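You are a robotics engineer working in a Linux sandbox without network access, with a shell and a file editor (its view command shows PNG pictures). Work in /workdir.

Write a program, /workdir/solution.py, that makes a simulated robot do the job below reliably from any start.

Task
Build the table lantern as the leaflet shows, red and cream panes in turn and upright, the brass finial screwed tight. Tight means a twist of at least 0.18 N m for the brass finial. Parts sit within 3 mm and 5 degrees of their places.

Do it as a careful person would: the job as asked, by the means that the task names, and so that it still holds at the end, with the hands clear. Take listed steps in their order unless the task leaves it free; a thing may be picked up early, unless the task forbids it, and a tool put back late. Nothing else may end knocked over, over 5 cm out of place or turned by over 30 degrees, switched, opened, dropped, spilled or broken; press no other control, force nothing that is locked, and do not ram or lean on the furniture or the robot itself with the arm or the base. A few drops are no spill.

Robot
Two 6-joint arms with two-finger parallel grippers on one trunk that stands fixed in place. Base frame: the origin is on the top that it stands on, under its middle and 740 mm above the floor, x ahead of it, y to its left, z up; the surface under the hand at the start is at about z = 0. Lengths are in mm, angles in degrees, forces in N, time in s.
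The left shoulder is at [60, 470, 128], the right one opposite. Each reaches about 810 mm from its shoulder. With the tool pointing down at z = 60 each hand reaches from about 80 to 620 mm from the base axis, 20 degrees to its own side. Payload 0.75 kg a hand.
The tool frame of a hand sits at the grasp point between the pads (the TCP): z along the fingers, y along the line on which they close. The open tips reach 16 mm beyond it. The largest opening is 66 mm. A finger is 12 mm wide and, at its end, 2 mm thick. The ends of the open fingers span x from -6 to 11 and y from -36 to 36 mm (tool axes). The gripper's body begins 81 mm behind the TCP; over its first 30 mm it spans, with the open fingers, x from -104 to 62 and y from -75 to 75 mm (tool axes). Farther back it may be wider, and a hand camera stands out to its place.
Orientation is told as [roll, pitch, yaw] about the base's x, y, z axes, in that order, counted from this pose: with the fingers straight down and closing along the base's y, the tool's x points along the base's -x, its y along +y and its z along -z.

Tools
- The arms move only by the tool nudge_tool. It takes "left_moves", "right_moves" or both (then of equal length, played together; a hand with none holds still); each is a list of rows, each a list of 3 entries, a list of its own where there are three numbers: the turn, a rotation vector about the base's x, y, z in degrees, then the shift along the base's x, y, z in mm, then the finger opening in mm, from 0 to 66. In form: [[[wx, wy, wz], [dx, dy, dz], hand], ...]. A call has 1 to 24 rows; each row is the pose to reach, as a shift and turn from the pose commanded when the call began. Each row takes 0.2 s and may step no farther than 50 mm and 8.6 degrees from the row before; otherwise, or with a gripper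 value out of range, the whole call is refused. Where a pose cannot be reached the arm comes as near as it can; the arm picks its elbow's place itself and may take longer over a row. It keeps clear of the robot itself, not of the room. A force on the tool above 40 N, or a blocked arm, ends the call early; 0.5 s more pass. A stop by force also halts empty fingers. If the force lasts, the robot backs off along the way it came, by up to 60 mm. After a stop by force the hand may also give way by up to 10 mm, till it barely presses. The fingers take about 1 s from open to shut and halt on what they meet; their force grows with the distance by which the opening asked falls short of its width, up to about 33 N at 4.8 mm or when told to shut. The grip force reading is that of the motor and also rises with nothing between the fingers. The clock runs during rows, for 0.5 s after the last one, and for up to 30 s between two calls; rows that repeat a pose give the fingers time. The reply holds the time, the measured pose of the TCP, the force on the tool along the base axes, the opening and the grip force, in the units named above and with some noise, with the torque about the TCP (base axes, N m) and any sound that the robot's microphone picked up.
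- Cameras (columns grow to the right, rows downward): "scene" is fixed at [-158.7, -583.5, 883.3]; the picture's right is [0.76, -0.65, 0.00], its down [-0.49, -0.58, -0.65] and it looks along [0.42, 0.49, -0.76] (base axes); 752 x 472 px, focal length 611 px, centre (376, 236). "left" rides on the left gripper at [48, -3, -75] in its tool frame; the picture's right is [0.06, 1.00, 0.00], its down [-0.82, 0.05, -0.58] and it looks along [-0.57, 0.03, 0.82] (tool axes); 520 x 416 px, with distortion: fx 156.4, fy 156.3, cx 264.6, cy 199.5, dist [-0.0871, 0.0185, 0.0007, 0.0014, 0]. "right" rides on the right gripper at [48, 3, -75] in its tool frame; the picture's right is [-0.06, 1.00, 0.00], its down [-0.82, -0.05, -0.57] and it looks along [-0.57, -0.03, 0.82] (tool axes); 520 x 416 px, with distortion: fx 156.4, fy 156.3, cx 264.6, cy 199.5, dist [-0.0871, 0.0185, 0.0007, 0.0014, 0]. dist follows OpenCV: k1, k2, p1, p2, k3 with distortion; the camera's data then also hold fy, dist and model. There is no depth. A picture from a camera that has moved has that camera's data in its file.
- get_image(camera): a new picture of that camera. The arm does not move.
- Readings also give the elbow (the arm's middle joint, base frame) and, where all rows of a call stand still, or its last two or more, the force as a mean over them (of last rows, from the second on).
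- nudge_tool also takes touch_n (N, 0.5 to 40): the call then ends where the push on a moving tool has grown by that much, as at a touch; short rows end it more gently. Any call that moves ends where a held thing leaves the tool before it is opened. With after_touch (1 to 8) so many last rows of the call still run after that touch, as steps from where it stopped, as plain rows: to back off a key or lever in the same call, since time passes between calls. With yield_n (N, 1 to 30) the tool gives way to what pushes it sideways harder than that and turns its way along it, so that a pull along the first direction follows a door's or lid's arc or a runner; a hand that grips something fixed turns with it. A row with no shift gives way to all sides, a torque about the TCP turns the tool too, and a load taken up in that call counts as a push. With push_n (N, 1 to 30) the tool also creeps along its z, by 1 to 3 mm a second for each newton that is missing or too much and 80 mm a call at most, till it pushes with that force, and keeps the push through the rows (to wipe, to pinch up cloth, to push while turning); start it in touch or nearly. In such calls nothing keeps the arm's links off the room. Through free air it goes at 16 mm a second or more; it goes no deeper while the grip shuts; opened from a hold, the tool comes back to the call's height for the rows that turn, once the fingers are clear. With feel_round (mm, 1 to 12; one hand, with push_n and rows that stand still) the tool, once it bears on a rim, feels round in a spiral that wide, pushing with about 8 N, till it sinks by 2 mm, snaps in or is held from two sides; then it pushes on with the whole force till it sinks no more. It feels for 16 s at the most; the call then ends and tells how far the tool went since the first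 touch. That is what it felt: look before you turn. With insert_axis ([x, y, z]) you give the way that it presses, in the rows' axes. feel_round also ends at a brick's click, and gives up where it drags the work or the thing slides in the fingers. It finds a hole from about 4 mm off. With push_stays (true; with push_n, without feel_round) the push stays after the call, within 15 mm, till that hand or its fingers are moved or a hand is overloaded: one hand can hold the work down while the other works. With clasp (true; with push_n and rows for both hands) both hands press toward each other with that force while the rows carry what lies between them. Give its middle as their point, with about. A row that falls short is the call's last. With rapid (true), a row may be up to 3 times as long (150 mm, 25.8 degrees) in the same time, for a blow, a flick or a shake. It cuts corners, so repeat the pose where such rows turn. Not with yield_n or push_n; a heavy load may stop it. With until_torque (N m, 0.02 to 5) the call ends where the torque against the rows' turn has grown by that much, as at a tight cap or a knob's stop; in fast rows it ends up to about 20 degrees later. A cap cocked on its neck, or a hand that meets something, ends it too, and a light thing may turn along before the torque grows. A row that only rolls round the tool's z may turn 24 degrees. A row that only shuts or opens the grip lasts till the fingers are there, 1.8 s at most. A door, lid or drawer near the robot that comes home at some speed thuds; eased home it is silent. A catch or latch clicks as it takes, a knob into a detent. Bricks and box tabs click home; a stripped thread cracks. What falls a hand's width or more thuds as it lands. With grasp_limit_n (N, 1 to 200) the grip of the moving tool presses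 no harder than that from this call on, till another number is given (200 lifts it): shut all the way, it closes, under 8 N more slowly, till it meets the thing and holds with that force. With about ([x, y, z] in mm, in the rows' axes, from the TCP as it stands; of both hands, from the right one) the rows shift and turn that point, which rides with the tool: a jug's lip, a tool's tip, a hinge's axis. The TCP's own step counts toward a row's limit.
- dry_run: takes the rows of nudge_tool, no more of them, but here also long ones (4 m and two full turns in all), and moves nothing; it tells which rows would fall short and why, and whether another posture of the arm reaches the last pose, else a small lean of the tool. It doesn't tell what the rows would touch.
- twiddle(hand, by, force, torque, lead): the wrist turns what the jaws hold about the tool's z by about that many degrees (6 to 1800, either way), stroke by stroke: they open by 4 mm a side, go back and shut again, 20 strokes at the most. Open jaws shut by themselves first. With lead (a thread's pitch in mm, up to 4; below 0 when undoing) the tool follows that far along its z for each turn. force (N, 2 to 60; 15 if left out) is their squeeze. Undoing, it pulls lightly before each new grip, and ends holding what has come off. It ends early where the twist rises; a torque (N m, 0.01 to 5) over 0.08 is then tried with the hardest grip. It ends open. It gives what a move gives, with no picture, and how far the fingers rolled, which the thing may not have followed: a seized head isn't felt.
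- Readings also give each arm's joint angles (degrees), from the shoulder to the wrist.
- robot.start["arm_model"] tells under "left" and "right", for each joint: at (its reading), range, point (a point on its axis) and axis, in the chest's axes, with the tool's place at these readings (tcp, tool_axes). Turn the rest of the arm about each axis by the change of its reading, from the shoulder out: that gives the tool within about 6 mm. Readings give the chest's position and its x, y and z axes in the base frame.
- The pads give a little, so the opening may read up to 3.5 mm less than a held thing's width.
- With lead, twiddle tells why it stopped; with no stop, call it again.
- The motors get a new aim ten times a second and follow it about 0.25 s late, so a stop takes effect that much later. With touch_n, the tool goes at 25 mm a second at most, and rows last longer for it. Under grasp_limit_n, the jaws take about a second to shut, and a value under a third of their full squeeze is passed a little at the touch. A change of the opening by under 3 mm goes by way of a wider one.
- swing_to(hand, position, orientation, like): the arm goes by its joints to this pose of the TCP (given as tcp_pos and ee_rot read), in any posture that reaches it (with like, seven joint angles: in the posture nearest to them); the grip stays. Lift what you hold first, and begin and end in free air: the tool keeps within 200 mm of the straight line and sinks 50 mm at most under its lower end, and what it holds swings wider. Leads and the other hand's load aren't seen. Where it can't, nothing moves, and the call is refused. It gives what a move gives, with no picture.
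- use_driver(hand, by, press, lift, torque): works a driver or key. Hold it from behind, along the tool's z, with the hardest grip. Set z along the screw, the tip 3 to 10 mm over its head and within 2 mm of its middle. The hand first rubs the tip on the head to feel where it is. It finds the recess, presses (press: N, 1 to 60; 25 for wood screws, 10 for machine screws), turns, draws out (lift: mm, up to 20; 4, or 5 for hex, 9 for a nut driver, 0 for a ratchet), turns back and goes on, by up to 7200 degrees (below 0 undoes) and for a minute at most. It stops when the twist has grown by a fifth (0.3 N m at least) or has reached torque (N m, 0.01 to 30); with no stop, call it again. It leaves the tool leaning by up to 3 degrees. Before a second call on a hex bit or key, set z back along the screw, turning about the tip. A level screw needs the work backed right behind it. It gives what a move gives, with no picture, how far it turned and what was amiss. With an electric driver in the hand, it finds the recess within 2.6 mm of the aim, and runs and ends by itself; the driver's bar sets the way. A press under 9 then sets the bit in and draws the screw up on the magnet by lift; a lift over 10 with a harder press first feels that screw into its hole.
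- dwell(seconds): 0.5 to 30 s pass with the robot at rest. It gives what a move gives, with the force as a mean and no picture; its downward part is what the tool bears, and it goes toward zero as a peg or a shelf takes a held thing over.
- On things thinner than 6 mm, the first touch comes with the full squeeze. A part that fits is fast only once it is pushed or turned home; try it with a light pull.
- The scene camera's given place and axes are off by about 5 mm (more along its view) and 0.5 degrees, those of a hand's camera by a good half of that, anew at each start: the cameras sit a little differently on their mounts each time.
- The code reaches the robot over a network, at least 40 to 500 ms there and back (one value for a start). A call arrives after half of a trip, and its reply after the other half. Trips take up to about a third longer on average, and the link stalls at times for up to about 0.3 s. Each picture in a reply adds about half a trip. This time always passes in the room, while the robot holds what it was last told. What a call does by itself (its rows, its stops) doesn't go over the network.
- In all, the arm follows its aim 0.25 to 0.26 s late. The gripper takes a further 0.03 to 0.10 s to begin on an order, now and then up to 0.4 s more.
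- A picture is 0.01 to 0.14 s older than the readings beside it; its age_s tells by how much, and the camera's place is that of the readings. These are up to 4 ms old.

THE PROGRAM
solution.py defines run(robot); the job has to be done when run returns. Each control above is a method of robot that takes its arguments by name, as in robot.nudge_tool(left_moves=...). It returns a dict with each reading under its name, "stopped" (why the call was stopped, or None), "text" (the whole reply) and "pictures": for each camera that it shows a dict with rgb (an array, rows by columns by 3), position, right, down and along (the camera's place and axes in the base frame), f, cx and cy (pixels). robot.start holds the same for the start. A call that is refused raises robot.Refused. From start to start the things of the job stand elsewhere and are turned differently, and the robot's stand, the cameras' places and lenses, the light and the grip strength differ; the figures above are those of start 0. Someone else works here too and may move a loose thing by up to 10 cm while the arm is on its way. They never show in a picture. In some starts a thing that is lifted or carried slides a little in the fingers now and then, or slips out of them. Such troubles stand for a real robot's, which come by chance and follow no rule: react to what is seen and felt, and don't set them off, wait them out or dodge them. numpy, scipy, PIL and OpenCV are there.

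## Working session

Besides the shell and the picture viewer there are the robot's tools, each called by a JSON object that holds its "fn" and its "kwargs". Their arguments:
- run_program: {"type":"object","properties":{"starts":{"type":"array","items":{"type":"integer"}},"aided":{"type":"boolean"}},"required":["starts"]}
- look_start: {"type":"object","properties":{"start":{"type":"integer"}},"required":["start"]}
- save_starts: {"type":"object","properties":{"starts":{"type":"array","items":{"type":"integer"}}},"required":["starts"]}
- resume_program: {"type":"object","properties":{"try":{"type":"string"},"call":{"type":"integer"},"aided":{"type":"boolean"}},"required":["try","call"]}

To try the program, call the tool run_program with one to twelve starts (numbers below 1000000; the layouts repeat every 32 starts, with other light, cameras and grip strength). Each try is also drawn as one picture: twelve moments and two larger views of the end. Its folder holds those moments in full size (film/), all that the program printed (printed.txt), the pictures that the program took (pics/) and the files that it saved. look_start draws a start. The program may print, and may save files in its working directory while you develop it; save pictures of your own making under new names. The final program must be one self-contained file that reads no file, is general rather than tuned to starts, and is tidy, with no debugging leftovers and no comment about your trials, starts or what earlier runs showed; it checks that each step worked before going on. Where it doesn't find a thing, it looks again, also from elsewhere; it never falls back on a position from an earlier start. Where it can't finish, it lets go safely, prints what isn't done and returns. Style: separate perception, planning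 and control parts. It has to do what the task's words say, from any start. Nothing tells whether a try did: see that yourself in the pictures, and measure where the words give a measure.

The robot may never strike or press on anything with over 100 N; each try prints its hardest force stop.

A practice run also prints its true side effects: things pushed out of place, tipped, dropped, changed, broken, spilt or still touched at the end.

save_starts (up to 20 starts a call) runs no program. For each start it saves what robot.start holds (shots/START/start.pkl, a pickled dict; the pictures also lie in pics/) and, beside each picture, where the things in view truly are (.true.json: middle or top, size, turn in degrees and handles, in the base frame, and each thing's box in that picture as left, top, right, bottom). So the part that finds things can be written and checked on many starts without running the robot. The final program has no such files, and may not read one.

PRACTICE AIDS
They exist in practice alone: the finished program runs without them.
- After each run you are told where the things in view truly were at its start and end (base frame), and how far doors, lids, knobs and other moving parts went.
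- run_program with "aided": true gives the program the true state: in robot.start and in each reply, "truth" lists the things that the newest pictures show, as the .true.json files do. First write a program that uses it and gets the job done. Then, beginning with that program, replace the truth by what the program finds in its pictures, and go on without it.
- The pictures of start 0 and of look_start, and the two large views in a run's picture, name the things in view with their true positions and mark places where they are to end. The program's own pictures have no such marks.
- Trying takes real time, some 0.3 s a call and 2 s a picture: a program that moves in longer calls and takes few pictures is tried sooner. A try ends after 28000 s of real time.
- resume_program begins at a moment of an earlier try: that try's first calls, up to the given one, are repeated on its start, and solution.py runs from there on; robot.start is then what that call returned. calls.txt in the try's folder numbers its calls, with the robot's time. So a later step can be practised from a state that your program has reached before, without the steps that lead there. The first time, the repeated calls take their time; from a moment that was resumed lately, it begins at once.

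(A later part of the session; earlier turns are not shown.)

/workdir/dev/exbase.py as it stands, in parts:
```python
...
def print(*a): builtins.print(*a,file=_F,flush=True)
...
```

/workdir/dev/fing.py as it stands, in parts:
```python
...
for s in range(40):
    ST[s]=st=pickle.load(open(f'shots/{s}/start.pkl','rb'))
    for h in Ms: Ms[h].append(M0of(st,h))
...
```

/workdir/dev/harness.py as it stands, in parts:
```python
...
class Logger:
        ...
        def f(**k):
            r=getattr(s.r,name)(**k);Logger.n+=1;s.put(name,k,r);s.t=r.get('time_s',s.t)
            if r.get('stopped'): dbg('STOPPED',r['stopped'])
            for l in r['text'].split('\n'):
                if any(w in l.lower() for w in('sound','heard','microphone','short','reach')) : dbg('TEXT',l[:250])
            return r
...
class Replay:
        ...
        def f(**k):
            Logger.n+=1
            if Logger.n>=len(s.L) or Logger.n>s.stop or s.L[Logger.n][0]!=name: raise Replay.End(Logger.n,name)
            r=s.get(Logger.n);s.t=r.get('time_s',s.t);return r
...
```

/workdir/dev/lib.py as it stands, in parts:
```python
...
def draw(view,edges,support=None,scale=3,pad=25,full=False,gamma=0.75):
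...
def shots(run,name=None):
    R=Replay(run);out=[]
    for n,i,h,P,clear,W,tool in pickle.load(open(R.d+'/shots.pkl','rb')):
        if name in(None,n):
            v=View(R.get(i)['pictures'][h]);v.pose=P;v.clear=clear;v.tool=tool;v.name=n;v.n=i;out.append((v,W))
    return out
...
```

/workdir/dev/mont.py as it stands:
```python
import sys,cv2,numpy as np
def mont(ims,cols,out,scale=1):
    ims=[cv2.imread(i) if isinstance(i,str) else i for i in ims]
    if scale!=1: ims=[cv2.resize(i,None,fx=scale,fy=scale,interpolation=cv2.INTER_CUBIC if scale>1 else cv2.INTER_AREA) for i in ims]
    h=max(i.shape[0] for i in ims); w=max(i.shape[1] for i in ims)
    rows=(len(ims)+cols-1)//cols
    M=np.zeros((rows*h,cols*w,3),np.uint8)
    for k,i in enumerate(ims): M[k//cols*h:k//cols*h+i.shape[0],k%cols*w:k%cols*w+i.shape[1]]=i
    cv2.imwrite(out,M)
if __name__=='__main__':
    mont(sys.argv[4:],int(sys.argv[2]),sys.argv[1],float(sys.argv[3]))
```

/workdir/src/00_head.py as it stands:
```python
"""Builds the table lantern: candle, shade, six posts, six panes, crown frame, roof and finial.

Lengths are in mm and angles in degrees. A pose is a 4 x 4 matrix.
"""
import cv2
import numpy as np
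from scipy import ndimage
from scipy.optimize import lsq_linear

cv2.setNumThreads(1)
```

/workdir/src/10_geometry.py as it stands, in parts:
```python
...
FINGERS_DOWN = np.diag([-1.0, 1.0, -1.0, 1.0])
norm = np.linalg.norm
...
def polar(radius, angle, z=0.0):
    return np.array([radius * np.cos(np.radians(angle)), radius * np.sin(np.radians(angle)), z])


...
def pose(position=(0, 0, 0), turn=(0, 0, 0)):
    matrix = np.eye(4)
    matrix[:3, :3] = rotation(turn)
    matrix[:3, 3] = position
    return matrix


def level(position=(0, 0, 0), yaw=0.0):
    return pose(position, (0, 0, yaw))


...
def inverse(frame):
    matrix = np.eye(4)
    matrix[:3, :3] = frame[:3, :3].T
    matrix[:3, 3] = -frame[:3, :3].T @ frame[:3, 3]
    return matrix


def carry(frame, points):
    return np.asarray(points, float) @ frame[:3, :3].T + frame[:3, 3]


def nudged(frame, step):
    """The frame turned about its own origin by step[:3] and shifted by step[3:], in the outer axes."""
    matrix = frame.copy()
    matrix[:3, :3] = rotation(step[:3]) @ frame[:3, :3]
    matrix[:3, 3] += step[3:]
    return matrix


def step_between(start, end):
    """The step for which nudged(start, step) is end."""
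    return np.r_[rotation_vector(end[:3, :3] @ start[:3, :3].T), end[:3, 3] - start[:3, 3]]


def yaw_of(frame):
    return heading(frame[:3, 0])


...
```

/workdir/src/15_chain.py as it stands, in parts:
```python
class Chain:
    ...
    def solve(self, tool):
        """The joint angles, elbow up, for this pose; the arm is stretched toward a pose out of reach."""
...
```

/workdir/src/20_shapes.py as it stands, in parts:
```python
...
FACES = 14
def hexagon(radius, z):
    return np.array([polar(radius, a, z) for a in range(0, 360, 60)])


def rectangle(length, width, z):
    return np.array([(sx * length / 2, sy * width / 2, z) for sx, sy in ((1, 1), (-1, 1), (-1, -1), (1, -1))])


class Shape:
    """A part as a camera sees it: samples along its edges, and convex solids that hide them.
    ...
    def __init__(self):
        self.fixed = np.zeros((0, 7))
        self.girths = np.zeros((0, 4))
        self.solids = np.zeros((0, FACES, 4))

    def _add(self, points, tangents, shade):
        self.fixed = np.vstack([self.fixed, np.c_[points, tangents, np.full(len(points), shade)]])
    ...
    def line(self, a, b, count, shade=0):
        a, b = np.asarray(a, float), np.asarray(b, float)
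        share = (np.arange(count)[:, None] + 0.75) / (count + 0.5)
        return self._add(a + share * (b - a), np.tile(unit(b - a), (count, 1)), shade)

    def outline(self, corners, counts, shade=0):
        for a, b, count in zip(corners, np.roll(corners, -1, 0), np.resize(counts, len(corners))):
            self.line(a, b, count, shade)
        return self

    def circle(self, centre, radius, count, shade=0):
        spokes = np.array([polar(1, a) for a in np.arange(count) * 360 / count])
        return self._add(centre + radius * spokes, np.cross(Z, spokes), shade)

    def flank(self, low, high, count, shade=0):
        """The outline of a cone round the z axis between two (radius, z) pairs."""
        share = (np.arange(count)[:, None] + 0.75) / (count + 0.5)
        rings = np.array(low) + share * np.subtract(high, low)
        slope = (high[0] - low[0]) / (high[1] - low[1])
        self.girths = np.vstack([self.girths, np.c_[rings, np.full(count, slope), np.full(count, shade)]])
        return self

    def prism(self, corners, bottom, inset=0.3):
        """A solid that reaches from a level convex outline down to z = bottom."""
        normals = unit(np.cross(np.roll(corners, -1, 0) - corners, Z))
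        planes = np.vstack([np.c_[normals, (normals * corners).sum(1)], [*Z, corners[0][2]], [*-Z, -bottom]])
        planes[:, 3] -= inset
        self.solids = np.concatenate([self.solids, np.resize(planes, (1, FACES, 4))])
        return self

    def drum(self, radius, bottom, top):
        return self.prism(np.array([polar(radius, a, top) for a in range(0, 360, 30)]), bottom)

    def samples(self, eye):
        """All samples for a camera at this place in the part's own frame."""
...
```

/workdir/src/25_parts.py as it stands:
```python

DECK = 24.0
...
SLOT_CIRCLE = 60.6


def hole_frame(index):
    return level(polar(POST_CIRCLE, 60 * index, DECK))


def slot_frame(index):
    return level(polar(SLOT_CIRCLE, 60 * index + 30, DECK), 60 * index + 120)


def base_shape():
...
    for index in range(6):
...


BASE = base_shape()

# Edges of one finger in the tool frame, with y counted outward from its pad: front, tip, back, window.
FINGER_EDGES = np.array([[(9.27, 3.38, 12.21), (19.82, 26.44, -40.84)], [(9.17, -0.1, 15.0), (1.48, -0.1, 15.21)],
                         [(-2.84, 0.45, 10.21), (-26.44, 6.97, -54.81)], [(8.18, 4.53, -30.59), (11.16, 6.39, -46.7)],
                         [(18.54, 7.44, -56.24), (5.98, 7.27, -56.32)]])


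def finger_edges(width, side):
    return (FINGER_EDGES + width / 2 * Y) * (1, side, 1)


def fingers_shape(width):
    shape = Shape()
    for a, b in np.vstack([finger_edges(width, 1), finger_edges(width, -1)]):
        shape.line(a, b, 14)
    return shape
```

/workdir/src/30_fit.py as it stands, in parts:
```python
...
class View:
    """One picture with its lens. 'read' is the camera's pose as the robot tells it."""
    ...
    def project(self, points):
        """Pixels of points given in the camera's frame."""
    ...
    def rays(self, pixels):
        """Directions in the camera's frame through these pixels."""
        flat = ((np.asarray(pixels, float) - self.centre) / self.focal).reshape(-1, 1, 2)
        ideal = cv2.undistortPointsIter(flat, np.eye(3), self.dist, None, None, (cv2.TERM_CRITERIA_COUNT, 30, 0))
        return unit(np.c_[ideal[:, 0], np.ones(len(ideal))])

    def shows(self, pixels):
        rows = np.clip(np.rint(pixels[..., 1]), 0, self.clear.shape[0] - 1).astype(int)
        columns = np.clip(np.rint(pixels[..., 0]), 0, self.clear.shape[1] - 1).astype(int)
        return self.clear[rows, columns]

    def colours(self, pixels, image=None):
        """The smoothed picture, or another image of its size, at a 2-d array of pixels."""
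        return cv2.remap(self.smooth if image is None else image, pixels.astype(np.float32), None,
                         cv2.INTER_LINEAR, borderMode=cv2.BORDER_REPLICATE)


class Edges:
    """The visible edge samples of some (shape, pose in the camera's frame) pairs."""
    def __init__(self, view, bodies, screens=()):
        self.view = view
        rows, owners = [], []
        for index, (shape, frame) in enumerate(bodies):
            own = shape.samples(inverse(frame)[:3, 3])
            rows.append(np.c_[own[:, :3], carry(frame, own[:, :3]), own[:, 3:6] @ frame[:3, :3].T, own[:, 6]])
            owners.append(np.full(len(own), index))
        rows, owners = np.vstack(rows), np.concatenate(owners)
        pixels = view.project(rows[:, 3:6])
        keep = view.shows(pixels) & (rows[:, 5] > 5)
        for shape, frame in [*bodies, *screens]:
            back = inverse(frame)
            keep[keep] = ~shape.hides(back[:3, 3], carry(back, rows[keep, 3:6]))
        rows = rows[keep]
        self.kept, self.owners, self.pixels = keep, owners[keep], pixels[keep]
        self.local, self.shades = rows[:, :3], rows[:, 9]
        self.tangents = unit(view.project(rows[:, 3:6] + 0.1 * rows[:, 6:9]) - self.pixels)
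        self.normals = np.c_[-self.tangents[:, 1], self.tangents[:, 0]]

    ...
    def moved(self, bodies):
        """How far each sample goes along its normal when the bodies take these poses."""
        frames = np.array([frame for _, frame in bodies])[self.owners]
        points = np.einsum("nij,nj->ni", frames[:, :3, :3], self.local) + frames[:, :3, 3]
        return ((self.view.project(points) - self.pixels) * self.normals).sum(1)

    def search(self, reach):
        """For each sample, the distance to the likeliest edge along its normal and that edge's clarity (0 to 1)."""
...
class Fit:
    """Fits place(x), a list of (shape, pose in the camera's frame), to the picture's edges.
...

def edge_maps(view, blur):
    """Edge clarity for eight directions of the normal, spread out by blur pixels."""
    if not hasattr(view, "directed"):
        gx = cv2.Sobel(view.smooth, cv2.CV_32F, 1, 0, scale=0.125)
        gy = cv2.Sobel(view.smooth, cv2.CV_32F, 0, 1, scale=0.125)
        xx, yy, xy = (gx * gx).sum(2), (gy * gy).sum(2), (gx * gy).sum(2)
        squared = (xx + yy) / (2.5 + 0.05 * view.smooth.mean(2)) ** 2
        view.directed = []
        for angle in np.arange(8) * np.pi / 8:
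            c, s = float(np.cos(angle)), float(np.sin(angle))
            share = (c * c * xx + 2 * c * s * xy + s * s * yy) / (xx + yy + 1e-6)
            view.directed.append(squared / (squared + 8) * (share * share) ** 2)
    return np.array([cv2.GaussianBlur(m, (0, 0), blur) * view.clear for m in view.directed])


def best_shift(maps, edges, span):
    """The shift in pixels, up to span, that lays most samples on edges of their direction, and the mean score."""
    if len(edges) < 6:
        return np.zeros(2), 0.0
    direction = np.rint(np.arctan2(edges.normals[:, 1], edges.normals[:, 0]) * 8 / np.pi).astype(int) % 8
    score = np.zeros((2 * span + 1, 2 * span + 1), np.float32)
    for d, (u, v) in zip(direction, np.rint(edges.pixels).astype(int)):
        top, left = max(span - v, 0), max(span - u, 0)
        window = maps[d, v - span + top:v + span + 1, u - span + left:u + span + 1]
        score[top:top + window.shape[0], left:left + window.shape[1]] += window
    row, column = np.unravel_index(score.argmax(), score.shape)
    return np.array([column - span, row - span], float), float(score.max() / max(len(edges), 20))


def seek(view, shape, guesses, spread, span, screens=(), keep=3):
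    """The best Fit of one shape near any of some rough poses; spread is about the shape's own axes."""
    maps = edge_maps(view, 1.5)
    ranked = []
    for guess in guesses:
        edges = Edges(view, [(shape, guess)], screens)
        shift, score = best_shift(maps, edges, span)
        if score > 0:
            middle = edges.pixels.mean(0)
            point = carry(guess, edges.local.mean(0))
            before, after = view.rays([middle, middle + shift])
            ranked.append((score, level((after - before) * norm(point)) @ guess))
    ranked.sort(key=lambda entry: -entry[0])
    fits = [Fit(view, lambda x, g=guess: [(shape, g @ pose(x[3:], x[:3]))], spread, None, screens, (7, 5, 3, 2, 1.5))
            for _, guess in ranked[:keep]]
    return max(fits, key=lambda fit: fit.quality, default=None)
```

View /workdir/v/a.png

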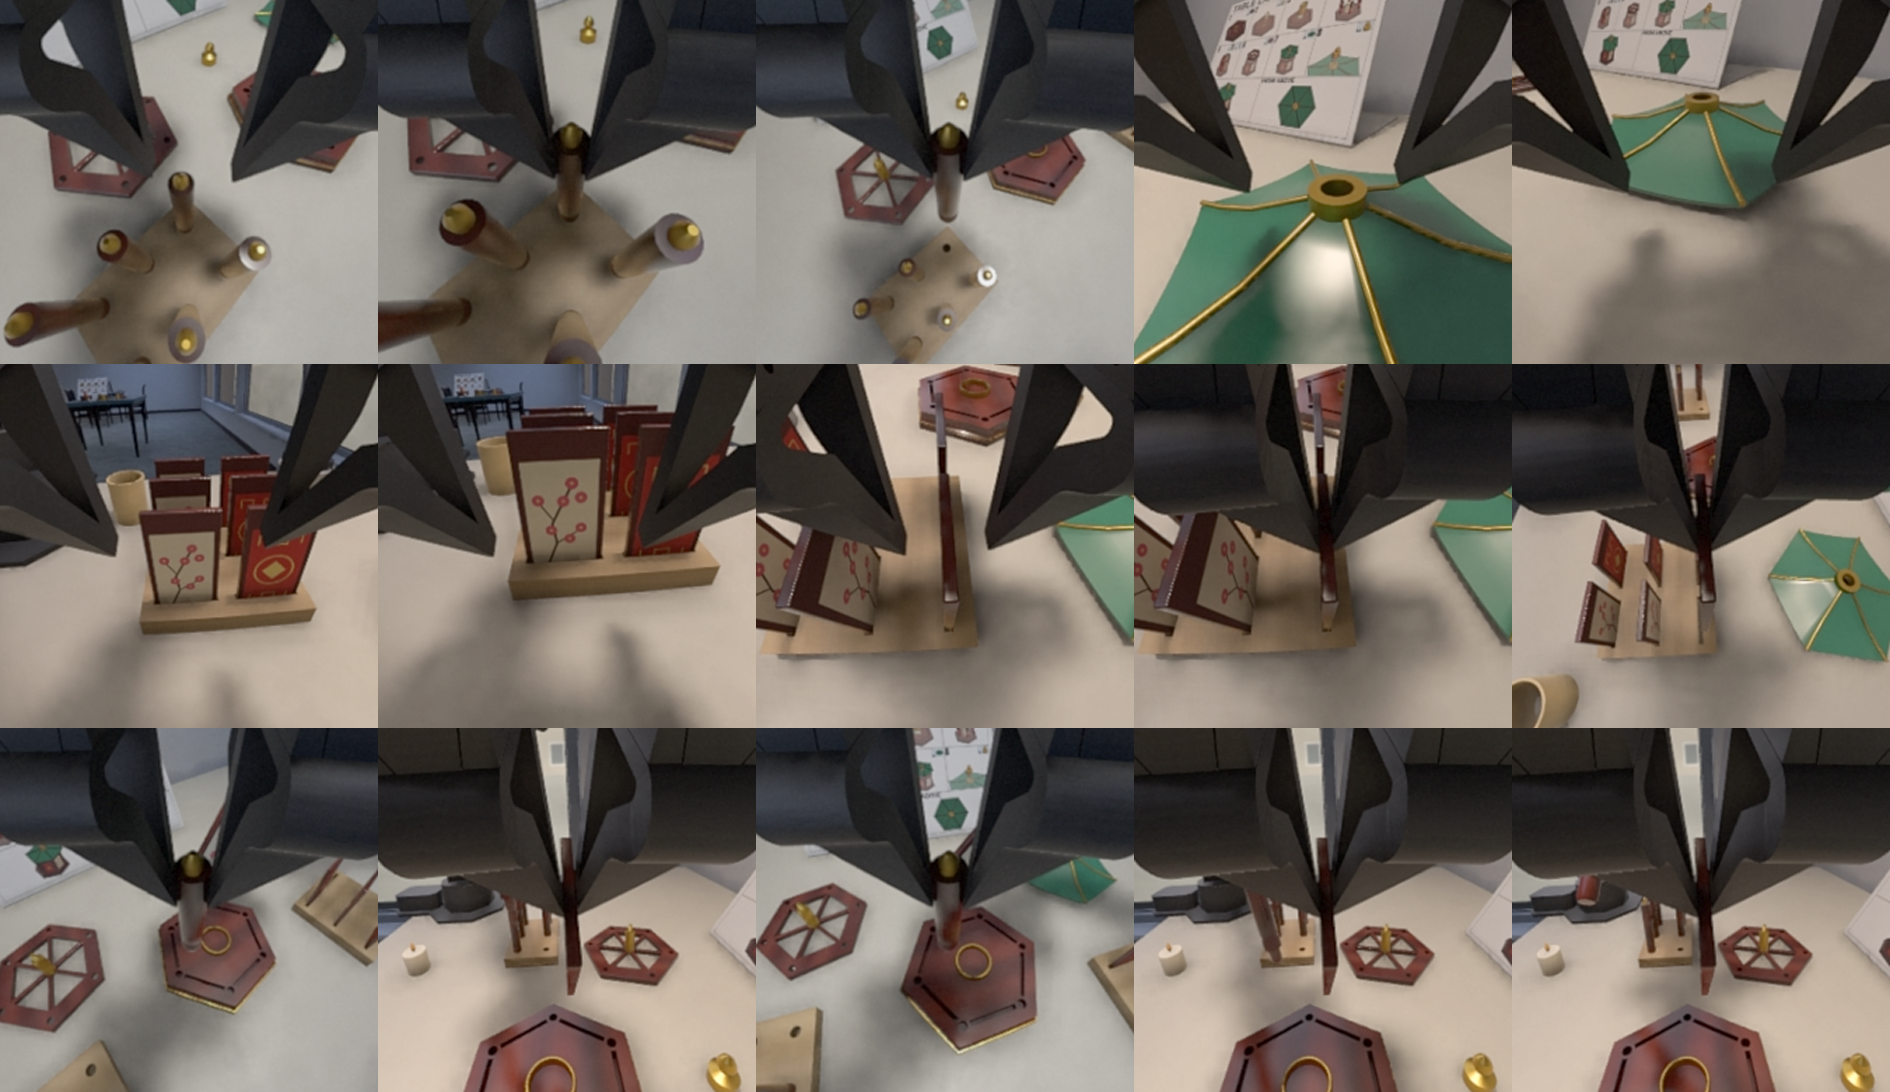

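```bash
cd /workdir; cat > dev/geo2.py <<'E'
from lib import *
def post(r=7.5,lo=14,hi=104,rp=4,zp=109,rt=1.7):
    s=Shape().flank((r,lo),(r,hi),10).circle(hi*Z,r,20).circle(lo*Z,r,12).drum(r,lo,hi)
    return s.circle(hi*Z,rp,12,-1).flank((rp,hi),(rp,zp),2).flank((rp,zp),(rt,114),2).circle(114*Z,rt,6).drum(rp,hi,zp+1)
def prack(L=130,B=90,H=20,**k):
    return Shape().outline(rectangle(L,B,H),12).outline(rectangle(L,B,0),12).prism(rectangle(L,B,H),0)
def pane(w=53,t=5,z1=91,b=3,z0=20):
    s=Shape().outline(rectangle(w,t,104),[12,2]).prism(rectangle(w,t,104),0)
    for c in rectangle(w,t,0): s.line(c+20*Z,c+104*Z,10)
    for sd in(1,-1):
        s.line((b-w/2,sd*t/2,z1),(w/2-b,sd*t/2,z1),8)
        for e in(1,-1): s.line((e*(w/2-b),sd*t/2,z0),(e*(w/2-b),sd*t/2,z1),8)
    return s
def crown(R=83,H=8,Ri=58,rh=4.3,rc=7.5,zc=46,rs=3,sw=2.5,Hs=8):
    s=Shape().outline(hexagon(R,H),12,1).prism(hexagon(R,H),0)
    for k in range(6):
        T=level(yaw=60*k);s.circle(polar(70,60*k,H),rh,10)
        s.line(*carry(T,[(12,-sw,Hs),(Ri-4,-sw,Hs)]),5,1).line(*carry(T,[(Ri-4,sw,Hs),(12,sw,Hs)]),5,1).line(polar(Ri,60*k+60,H),polar(Ri,60*k,H),6)
    return s.flank((rc,H+2),(rc,zc),6).circle(zc*Z,rc,14).drum(rc,H,zc).flank((rs,zc+1),(rs,56),3).circle(H*Z,rc,12)
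def roof(R=99,H=3,R2=55,H2=16,R3=15,H3=34,rc=15,ri=8,zc=34,w=1.5):
    s=Shape().outline(hexagon(R,H),14,1).circle(42*Z,rc,20).circle(42*Z,ri,14,1).circle(zc*Z,rc,16).drum(rc,zc,42).flank((rc,zc),(rc,42),2).prism(hexagon(R2-3,H2-2),0).prism(hexagon(30,24),0)
    for k in range(6):
        for e in(w,-w):
            P=carry(level(yaw=60*k),[(R,e,H+1),(R2,e,H2),(R3,e,H3)]);s.line(P[0],P[1],4).line(P[1],P[2],4)
    return s
def candle(r=18,H=38,rf=3.8,zf=44):
    return Shape().circle(H*Z,r,30).circle(0*Z,r,24).flank((r,0),(r,H),8).drum(r,0,H).flank((rf,zf),(.3,56),4,1).flank((2,H+1),(rf,zf),2,1)
def shade(r=26,ri=23):
    return Shape().circle(66*Z,r,36).circle(66*Z,ri,30).circle(0*Z,r,24).flank((r,0),(r,66),10).drum(r,0,66)
def finial(r=13,H=11,rn=5,zn=18,rb=8,zb=26,zc=31,rc=6):
    return Shape().circle(H*Z,r,24).circle(0*Z,r,24).flank((r,0),(r,H),3).drum(r,0,H).flank((r,H),(rn,zn),3).flank((rn,zn+2),(rb,zb),2).flank((rb,zb),(rc,zc),2).flank((rc,zc),(.5,37),3).drum(7,21,30).circle(zb*Z,rb,14)
def calw(make,items,free=None):
    import inspect
    p={k:v.default for k,v in inspect.signature(make).parameters.items() if v.default is not inspect._empty};free=free or list(p)
    items=[[v,W,id(W) if 0 else tuple(W[:2,3])] for v,W in items];Ws={}
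    for key in {i[2] for i in items}:
        fs=[(seek(v,make(**p),[inverse(v.pose)@W],[.1,.1,2,5,5,.3],10),v) for v,W,k in items if k==key];W0=[i[1] for i in items if i[2]==key][0]
        d=np.median([step_between(W0,v.pose@f.bodies[0][1]) for f,v in fs if f],0);Ws[key]=nudged(W0,d*(0,0,1,1,1,0))
    sp=np.array([.15,.15,.3,.6,.6,.5])
    for rc in(5,4,3,3,2,2,1.5):
        H=np.eye(len(free))*.3;g=np.zeros(len(free));sh=make(**p);alt=[make(**{**p,k:p[k]+.02}) for k in free];D={};F=[]
        for v,_,key in items:
            T=inverse(v.pose)@Ws[key];f=Fit(v,lambda x:[(sh,T@pose(x[3:],x[:3]))],sp,reaches=(rc,rc));T=f.bodies[0][1];e=f.edges
            if len(e)<8: continue
            D.setdefault(key,[]).append(f.x);F.append((v,f));gap,cl=e.search(rc);eye=inverse(T)[:3,3]
            if any(len(a.samples(eye))!=len(e.kept) for a in alt): continue
            A=np.column_stack([((v.project(carry(T,a.samples(eye)[e.kept,:3]))-e.pixels)*e.normals).sum(1)/.02 for a in alt])
            B=np.column_stack([e.moved([(sh,T@pose(x[3:],x[:3]))])/.02 for x in np.eye(6)*.02])
            w=np.sqrt(cl/(1+(gap/(rc/2))**2)**1.5);A=A*w[:,None];B=B*w[:,None];y=gap*w
            K=A.T@B@np.linalg.inv(B.T@B+np.diag(sp**-2));H+=A.T@A-K@B.T@A;g+=A.T@y-K@(B.T@y-f.x/sp**2)
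        for k,x in zip(free,np.linalg.solve(H,g)): p[k]+=x
        for k in D: x=np.mean(D[k],0);Ws[k]=Ws[k]@level((x[3],x[4],0),x[2])
    print(make.__name__,{k:(round(float(p[k]),1),round(float(s),1)) for k,s in zip(free,np.sqrt(np.diag(np.linalg.inv(H))))},np.array([f.quality for v,f in F]))
    return F
if __name__=='__main__':
    S=shots('009_start30')+shots('009_start0')+shots('011_start5');of=lambda n:[s for s in S if s[0].name==n];ims=[]
    for m,n,show in[(post,'post',(1,6,9)),(crown,'crown',(1,6,7)),(roof,'roof',(1,4,5)),(candle,'candle',(1,5)),(shade,'shade',(1,4)),(finial,'finial',(1,5)),(pane,'pane',(1,2,5))]:
        F=calw(m,of(n));ims+=[draw(F[i][0],F[i][1].edges,F[i][1].support,310,pad=8)[::-1,::-1] for i in show]
    C=level((188,-204.7,0),-93+0);F=calw(lambda L=146,B=146,H=22:prack(L,B,H),[(v,C) for v,W in of('pane')]);ims+=[draw(F[i][0],F[i][1].edges,F[i][1].support,310,pad=8)[::-1,::-1] for i in(0,5)]
    C=level((214,357,0),67);F=calw(prack,[(v,C) for v,W in of('post')[:7]]);ims+=[draw(F[i][0],F[i][1].edges,F[i][1].support,310,pad=8)[::-1,::-1] for i in(0,6)]
    mont(ims,6,'v/a.png')
E
python dev/geo2.py
```

```text
post {'r': (7.1, 0.1), 'lo': (14.0, 0.9), 'hi': (104.8, 0.3), 'rp': (4.1, 0.1), 'zp': (109.2, 0.9), 'rt': (1.2, 0.1)} [0.75 0.72 0.63 0.53 0.81 0.77 0.65 0.68 0.62 0.67 0.59 0.65 0.46 0.55 0.67]
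crown {'R': (82.4, 0.1), 'H': (10.7, 0.2), 'Ri': (57.8, 0.1), 'rh': (4.1, 0.0), 'rc': (8.0, 0.1), 'zc': (45.7, 0.3), 'rs': (2.8, 0.1), 'sw': (3.1, 1.8), 'Hs': (8.6, 1.8)} [0.55 0.65 0.65 0.7  0.65 0.68 0.65 0.63 0.53 0.58 0.53 0.61 0.57 0.61 0.6  0.56]
roof {'R': (99.2, 0.2), 'H': (9.3, 0.3), 'R2': (59.7, 1.4), 'H2': (16.6, 0.5), 'R3': (15.5, 1.7), 'H3': (35.2, 0.8), 'rc': (15.1, 0.1), 'ri': (8.5, 0.1), 'zc': (32.6, 0.4), 'w': (1.3, 0.1)} [0.74 0.67 0.64 0.63 0.63 0.59]
candle {'r': (17.9, 0.1), 'H': (37.9, 0.3), 'rf': (3.8, 0.2), 'zf': (44.1, 0.7)} [0.48 0.45 0.47 0.46 0.51 0.62 0.53 0.32 0.38 0.4  0.41 0.19]
shade {'r': (26.1, 0.1), 'ri': (23.5, 0.1)} [0.54 0.53 0.54 0.53 0.63 0.68]
finial {'r': (13.0, 0.1), 'H': (14.4, 0.3), 'rn': (6.0, 0.8), 'zn': (20.9, 1.0), 'rb': (8.5, 0.1), 'zb': (26.3, 0.4), 'zc': (34.9, 1.7), 'rc': (5.4, 0.7)} [0.68 0.57 0.65 0.67 0.64 0.68 0.51]
pane {'w': (52.2, 0.2), 't': (4.9, 0.2), 'z1': (87.8, 0.2), 'b': (4.1, 0.2), 'z0': (20.0, 1.8)} [0.67 0.62 0.79 0.86 0.83 0.84 0.84]
<lambda> {'L': (145.3, 0.5), 'B': (145.6, 0.5), 'H': (19.7, 0.3)} [0.47 0.47 0.4  0.54 0.55 0.54 0.61]
prack {'L': (130.0, 0.5), 'B': (90.2, 0.4), 'H': (19.4, 0.8)} [0.46 0.37 0.37 0.54 0.47 0.36 0.51]
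```

View /workdir/v/a.png

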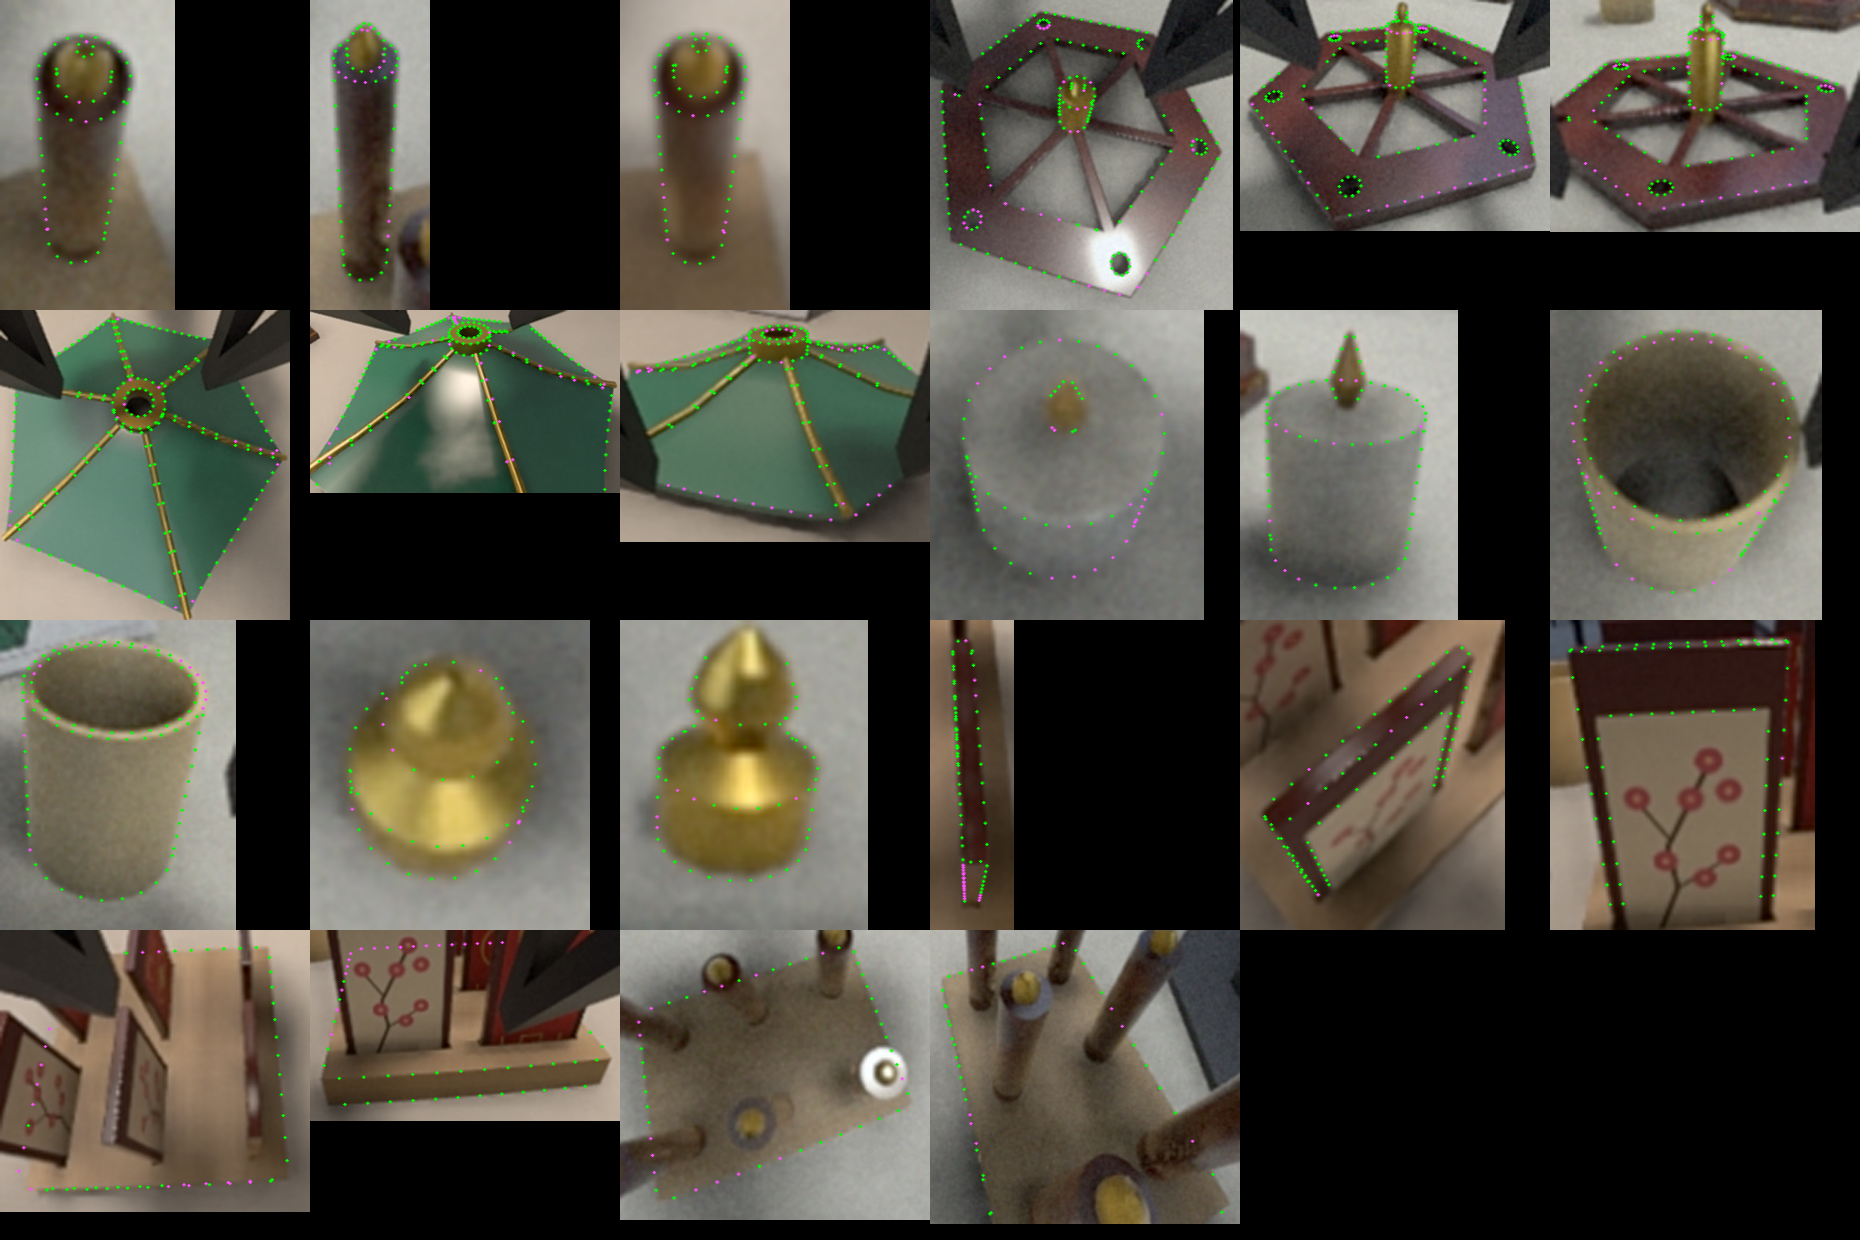

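```bash
cd /workdir; cat > dev/t4.py <<'E'
from lib import *
ims=[]
for s in range(1,40,2):
    v=View(pickle.load(open(f'shots/{s}/start.pkl','rb'))['pictures']['scene'])
    x,y=np.mgrid[800:-250:-4,780:-780:-4];P=v.project(carry(inverse(v.read),np.stack([x,y,0*x],-1)))
    im=(v.colours(P)*v.shows(P)[...,None]).astype('u1')[...,::-1].copy();cv2.line(im,(0,60),(400,60),(0,0,255));cv2.putText(im,str(s),(3,14),0,.5,(0,255,255));ims.append(im)
mont(ims,5,'v/a.png')
E
python dev/t4.py
```

```text
(no output)
```

View /workdir/v/a.png

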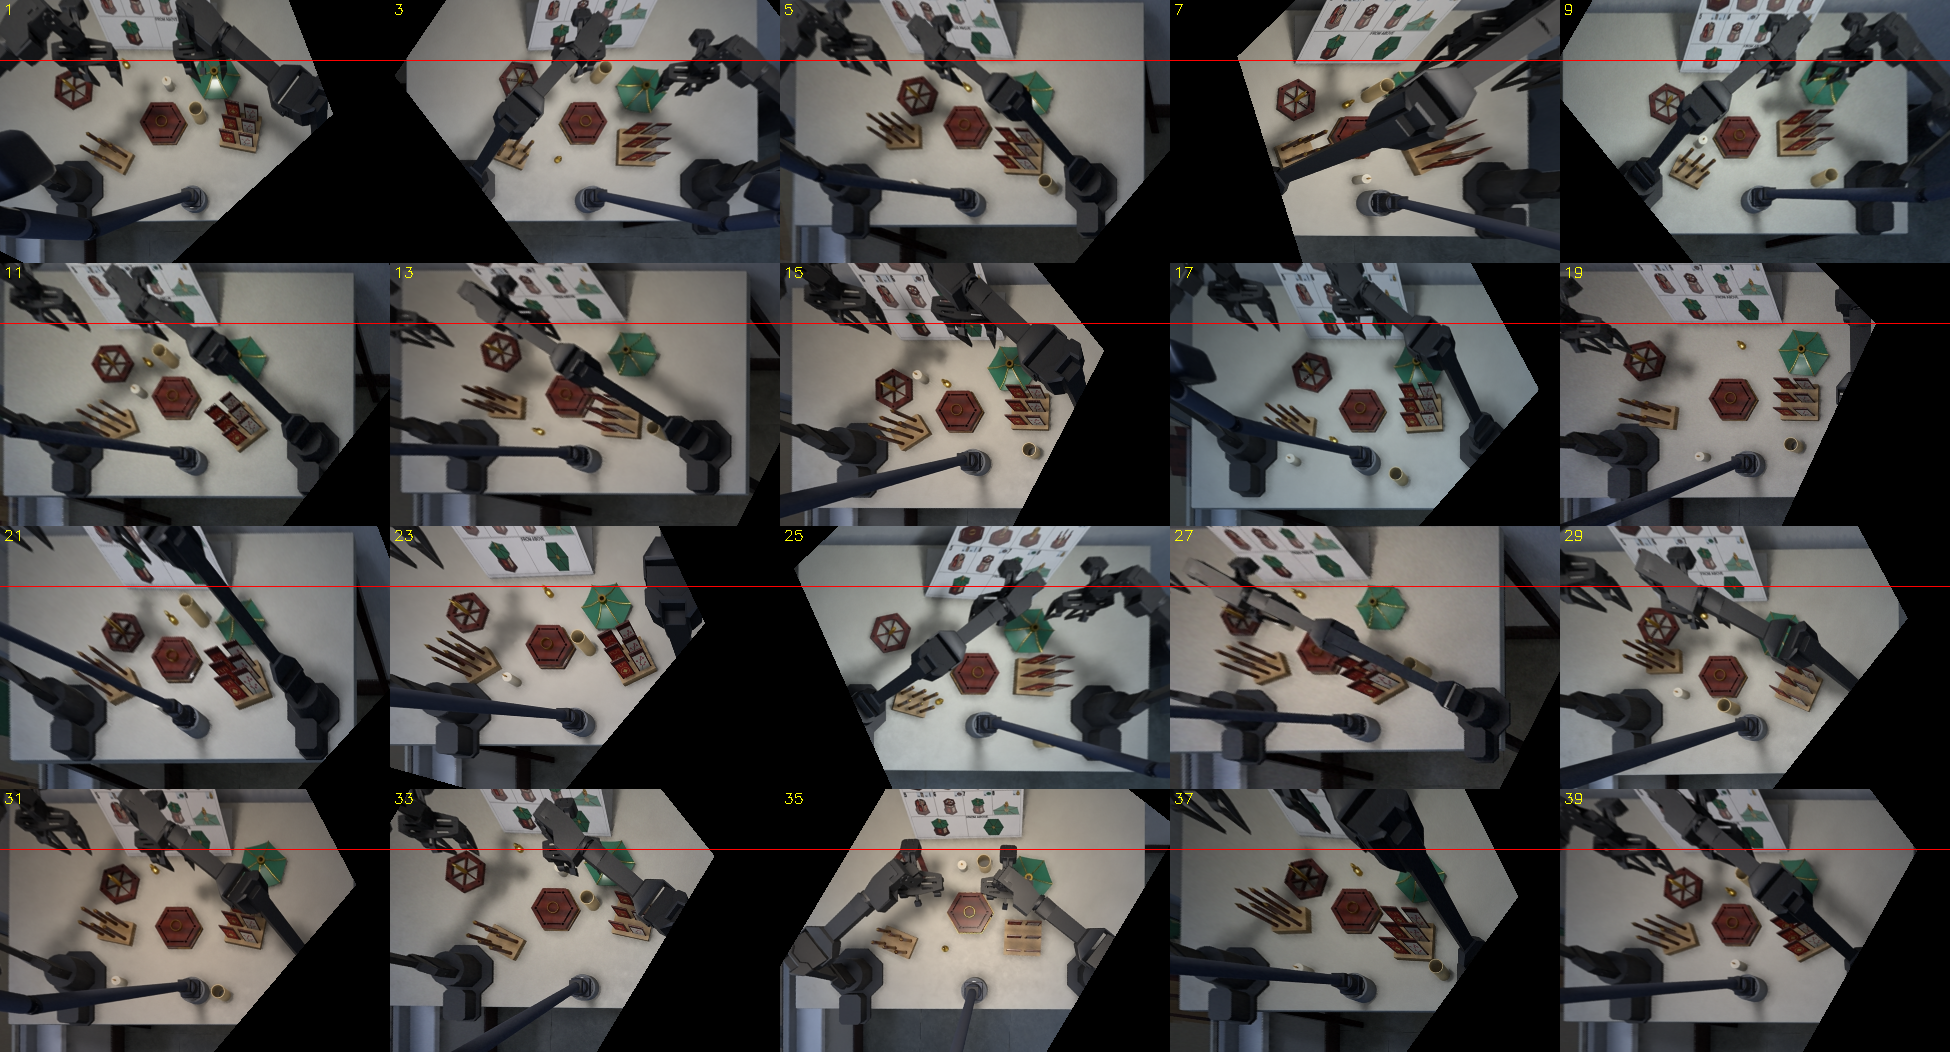

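```bash
cd /workdir; python - <<'E'
p='src/25_parts.py';s=open(p).read()
fing=s[s.index('# Edges of one finger'):]
open('src/27_hand.py','w').write(fing+'''

def hand_skin(opening):
    """Points on the gripper in the tool frame, each with the room that it needs round it."""
    points = []
    for z in range(15, -70, -6):
        back, front = max(1.5 - 0.8 * (15 - z), -3 - 0.36 * (10 - z)), 9.2 + 0.2 * (15 - z)
        for y in (opening / 2, opening / 2 + 2 + 0.43 * min(15 - z, 58)):
            across = np.linspace(back, front, 2 + int((front - back) / 10))
            points += [(x, side * y, z, 0.06 * (15 - z)) for x in across for side in (1, -1)]
    for low, high in (((-104, -75, -111), (62, 75, -81)), ((-125, -40, -160), (45, 40, -95)),
                      ((30, -24, -110), (80, 24, -64))):
        axes = [np.linspace(a, b, 2 + int((b - a) / step)) for a, b, step in zip(low, high, (17, 17, 35))]
        points += [(x, y, z, 8) for x in axes[0] for y in axes[1] for z in axes[2]]
    return np.array(points, float)
''')
open(p,'w').write('''DECK = 24.0
RACK_TOP = 20.0
SOCKET = 14.0
POST_CIRCLE = 70.0
POST_SHOULDER = 104.5


def hole_frame(index):
    return level(polar(POST_CIRCLE, 60 * index, DECK))


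def slot_frame(index):
    return level(polar(POST_CIRCLE * np.sqrt(0.75), 60 * index + 30, DECK), 60 * index + 120)


def base_shape():
    shape = Shape().outline(hexagon(88.9, DECK), 16).prism(hexagon(88.9, DECK), 0).prism(hexagon(94, 8), 0)
    for index in range(6):
        shape.circle(hole_frame(index)[:3, 3], 4.8, 10, 1)
        shape.outline(carry(slot_frame(index), rectangle(54, 5.4, 0)), [10, 1], 1)
    return shape.circle((DECK + 8) * Z, 21.7, 24).circle((DECK + 8) * Z, 18.7, 24)


def candle_shape():
    shape = Shape().circle(38 * Z, 18, 30).circle(0 * Z, 18, 24).flank((18, 0), (18, 38), 8).drum(18, 0, 38)
    return shape.flank((2, 39), (3.8, 44), 2).circle(44 * Z, 3.8, 10).flank((3.8, 44), (0.3, 56), 4).drum(1, 38, 56)


def shade_shape():
    shape = Shape().circle(66 * Z, 26, 36).circle(66 * Z, 23.5, 30).circle(0 * Z, 26, 24)
    return shape.flank((26, 0), (26, 66), 10).drum(26, 0, 66)


def post_shape():
    shape = Shape().flank((7.2, SOCKET), (7.2, POST_SHOULDER), 10).drum(7.3, SOCKET, POST_SHOULDER)
    shape.circle(POST_SHOULDER * Z, 7.2, 20).circle(SOCKET * Z, 7.2, 14).circle(POST_SHOULDER * Z, 4.1, 12)
    return shape.flank((4.1, POST_SHOULDER), (4.1, 109), 2).flank((4.1, 109), (1.2, 114), 2).drum(3.2, 0, 112)


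def pane_shape():
    shape = Shape().outline(rectangle(52.5, 5, 104), [12, 2]).prism(rectangle(52.5, 5, 104), 0)
    for corner in rectangle(52.5, 5, 0):
        shape.line(corner, corner + 104 * Z, 8)
    for corner in rectangle(44, 5, 0):
        shape.line(corner + 20 * Z, corner + 88 * Z, 6).line(corner + 88 * Z, corner * Y + 88 * Z, 4)
    return shape


def crown_shape():
    shape = Shape().outline(hexagon(82.4, 10), 10).outline(hexagon(82.4, 0), 8).outline(hexagon(57.8, 10), 6)
    for angle in range(0, 360, 60):
        shape.circle(polar(POST_CIRCLE, angle, 10), 4.2, 10)
    shape.flank((8, 12), (8, 46), 6).circle(46 * Z, 8, 14).circle(10 * Z, 8, 12).flank((2.8, 47), (2.8, 56), 3)
    return shape.prism(hexagon(82.4, 10), 0).drum(8, 10, 46).drum(2.8, 46, 58)


def roof_shape():
    shape = Shape().outline(hexagon(99, 9), 14).circle(42 * Z, 15, 20).circle(42 * Z, 8.5, 14).circle(33 * Z, 15, 16)
    for angle in range(0, 360, 60):
        for side in (1.3, -1.3):
            eave, knee, top = carry(level(yaw=angle), [(99, side, 10.3), (60, side, 16.6), (15.5, side, 35.2)])
            shape.line(eave, knee, 4).line(knee, top, 4)
    return shape.prism(hexagon(99, 9), 0).prism(hexagon(57, 15), 0).prism(hexagon(34, 24), 0).drum(15, 33, 42)


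def finial_shape():
    shape = Shape().circle(14.3 * Z, 13, 24).circle(0 * Z, 13, 24).circle(26.3 * Z, 8.5, 14)
    shape.flank((13, 0), (13, 14.3), 3).flank((13, 14.3), (6, 21), 3).flank((6, 23), (8.5, 26.3), 2)
    shape.flank((8.5, 26.3), (6, 32), 2).flank((6, 32), (0.5, 37), 3)
    return shape.drum(13, 0, 14.3).drum(7, 21, 30).drum(1, 30, 37)


def rack_shape(length, width):
    top = rectangle(length, width, RACK_TOP)
    return Shape().outline(top, 12).outline(rectangle(length, width, 0), 8).prism(top, 0)


@dataclass(eq=False)
class Kind:
    """A sort of thing and how it is handled."""

    name: str
    shape: Shape
    radius: float
    height: float
    period: float  # It looks the same after a turn by this angle.
    grip_height: float = 0
    grip_width: float = 0
    pad: tuple = (4, 0, 6)  # The point of the tool that goes to the grip height on the thing's axis.
    opening: float = 66
    weight: float = 0  # In N.
    seats: tuple = ()


def rack_seats(columns, rows):
    return tuple(level((x, y, RACK_TOP - SOCKET)) for x in columns for y in rows)


ROUND = 15
FINGERTIP = (4.5, 0, 11)
BASE = Kind("base", base_shape(), 94, 32, 60, 29.5, 43.5, FINGERTIP, weight=4.5)
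CANDLE = Kind("candle", candle_shape(), 18, 56, ROUND, 27, 36, opening=56, weight=0.3)
SHADE = Kind("shade", shade_shape(), 26, 66, ROUND, 55, 52, weight=0.3)
POST = Kind("post", post_shape(), 7.5, 114, ROUND, 93, 14.5, opening=30)
PANE = Kind("pane", pane_shape(), 27, 104, 180, 95, 5, opening=20)
CROWN = Kind("crown frame", crown_shape(), 83, 58, 60, 33, 16, opening=36, weight=1.0)
ROOF = Kind("roof", roof_shape(), 99, 42, 60, 38.5, 30, FINGERTIP, opening=48, weight=1.0)
FINIAL = Kind("finial", finial_shape(), 13, 37, ROUND, 7.5, 26, (0, 0, 11), opening=46, weight=0.4)
POST_RACK = Kind("post rack", rack_shape(130, 90), 79, RACK_TOP, 180, seats=rack_seats((-45, 0, 45), (-25, 25)))
PANE_RACK = Kind("pane rack", rack_shape(145, 145), 103, RACK_TOP, 180, seats=rack_seats((-35, 35), (-52, 0, 52)))


class Thing:
    """One thing on the table, or seated in another."""

    def __init__(self, kind, seat, holder=None):
        self.kind, self.seat, self.holder, self.colour = kind, seat, holder, None

    @property
    def frame(self):
        return self.seat if self.holder is None else self.holder.frame @ self.seat
''')
p='src/00_head.py';s=open(p).read()
s=s.replace('import cv2\n','import itertools\nfrom dataclasses import dataclass\n\nimport cv2\n');open(p,'w').write(s)
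p='src/20_shapes.py';s=open(p).read()
s=s.replace('''        self.solids = np.zeros((0, FACES, 4))
''','''        self.solids = np.zeros((0, FACES, 4))
        self.skin = np.zeros((0, 3))
''').replace('''        self.solids = np.concatenate([self.solids, np.resize(planes, (1, FACES, 4))])
''','''        self.solids = np.concatenate([self.solids, np.resize(planes, (1, FACES, 4))])
        rim = np.vstack([np.linspace(a, b, 1 + int(norm(b - a) / 14), endpoint=False)
                         for a, b in zip(corners, np.roll(corners, -1, 0))])
        heights = np.linspace(bottom, corners[0][2], 2 + int((corners[0][2] - bottom) / 40))
        self.skin = np.vstack([self.skin, *(rim * (1, 1, 0) + z * Z for z in heights)])
''');open(p,'w').write(s)
p='src/30_fit.py';s=open(p).read()
s=s[:s.index('def seek(')]+'''def placed(group, frame):
    return [(shape, frame @ seat) for shape, seat in group]


def fit_group(view, group, frame, spread, screens=(), reaches=(5, 3, 2, 1.5), start=None):
    """The Fit of (shape, seat) pairs that move together about a frame, with that frame as it is found.

    Frames are in the base's axes here, and spread is about the frame's own.
    """
    back = inverse(view.pose)
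    fit = Fit(view, lambda x: placed(group, back @ frame @ pose(x[3:], x[:3])), spread, start,
              placed(screens, back), reaches)
    fit.frame = frame @ pose(fit.x[3:], fit.x[:3])
    return fit


def seek(view, group, guesses, spread, span, screens=(), keep=3):
    """The best fit_group within span pixels of any of some rough frames."""
    maps, back = edge_maps(view), inverse(view.pose)
    ranked = []
    for guess in guesses:
        edges = Edges(view, placed(group, back @ guess), placed(screens, back))
        shift, score = best_shift(maps, edges, span)
        if score > 0:
            middle = edges.points.mean(0)
            ray = view.pose[:3, :3] @ view.rays([view.project(middle) + shift])[0]
            before = view.pose[:3, :3] @ middle
            guess = level(ray * before[2] / min(ray[2], -0.1) - before) @ guess
        ranked.append((score, guess))
    ranked.sort(key=lambda entry: -entry[0])
    return max((fit_group(view, group, guess, spread, screens, (5, 4, 3, 2, 1.5)) for _, guess in ranked[:keep]),
               key=lambda fit: fit.quality)
'''
a=s.index('def edge_maps');b=s.index('def best_shift')
s=s[:a]+'''@functools.lru_cache(maxsize=2)
def edge_maps(view):
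    """Edge clarity for eight directions of the normal, spread out a little."""
    gx = cv2.Sobel(view.smooth, cv2.CV_32F, 1, 0, scale=0.125)
    gy = cv2.Sobel(view.smooth, cv2.CV_32F, 0, 1, scale=0.125)
    xx, yy, xy = (gx * gx).sum(2), (gy * gy).sum(2), (gx * gy).sum(2)
    squared = (xx + yy) / (2.5 + 0.05 * view.smooth.mean(2)) ** 2
    maps = []
    for angle in np.arange(8) * np.pi / 8:
        c, s = float(np.cos(angle)), float(np.sin(angle))
        share = (c * c * xx + 2 * c * s * xy + s * s * yy) / (xx + yy + 1e-6)
        maps.append(cv2.GaussianBlur(squared / (squared + 8) * (share * share) ** 2, (0, 0), 1.5) * view.clear)
    return np.array(maps)


'''+s[b:]
s=s.replace("self.local, self.shades = rows[:, :3], rows[:, 9]","self.local, self.points, self.shades = rows[:, :3], rows[:, 3:6], rows[:, 9]")
open(p,'w').write(s)
p='src/00_head.py';s=open(p).read();s=s.replace('import itertools','import functools\nimport itertools');open(p,'w').write(s)
p='src/10_geometry.py';s=open(p).read()
s+='''

def upright(frame, z=0.0):
    return level((*frame[:2, 3], z), yaw_of(frame))


def pointing(position, yaw, tilt=0.0):
    """A tool pose with the fingers down, then tilted to point along yaw."""
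    return level(position, yaw) @ pose(turn=-tilt * Y) @ FINGERS_DOWN
'''
open(p,'w').write(s)
E
cat > dev/t5.py <<'E'
from lib import *
ims=[]
for run in ['009_start30','009_start0','011_start5']:
    for v,W in shots(run):
        P=v.project(carry(inverse(v.pose),[(0,0,0),(0,0,100)]))
        if v.shows(P).all() and norm(v.pose[:2,3])<380:
            pts=np.vstack([[polar(r,a,z) for a in range(0,360,10)] for r,z in[(50,0),(50,50),(35,100),(20,150),(20,200)]])
            ims.append(draw(v,v.project(carry(inverse(v.pose),pts)),scale=330,gamma=.5)[::-1,::-1])
print(len(ims));mont(ims[:10:2]+ims[-1:],6,'v/a.png')
E
python dev/t5.py
```

```text
1
```

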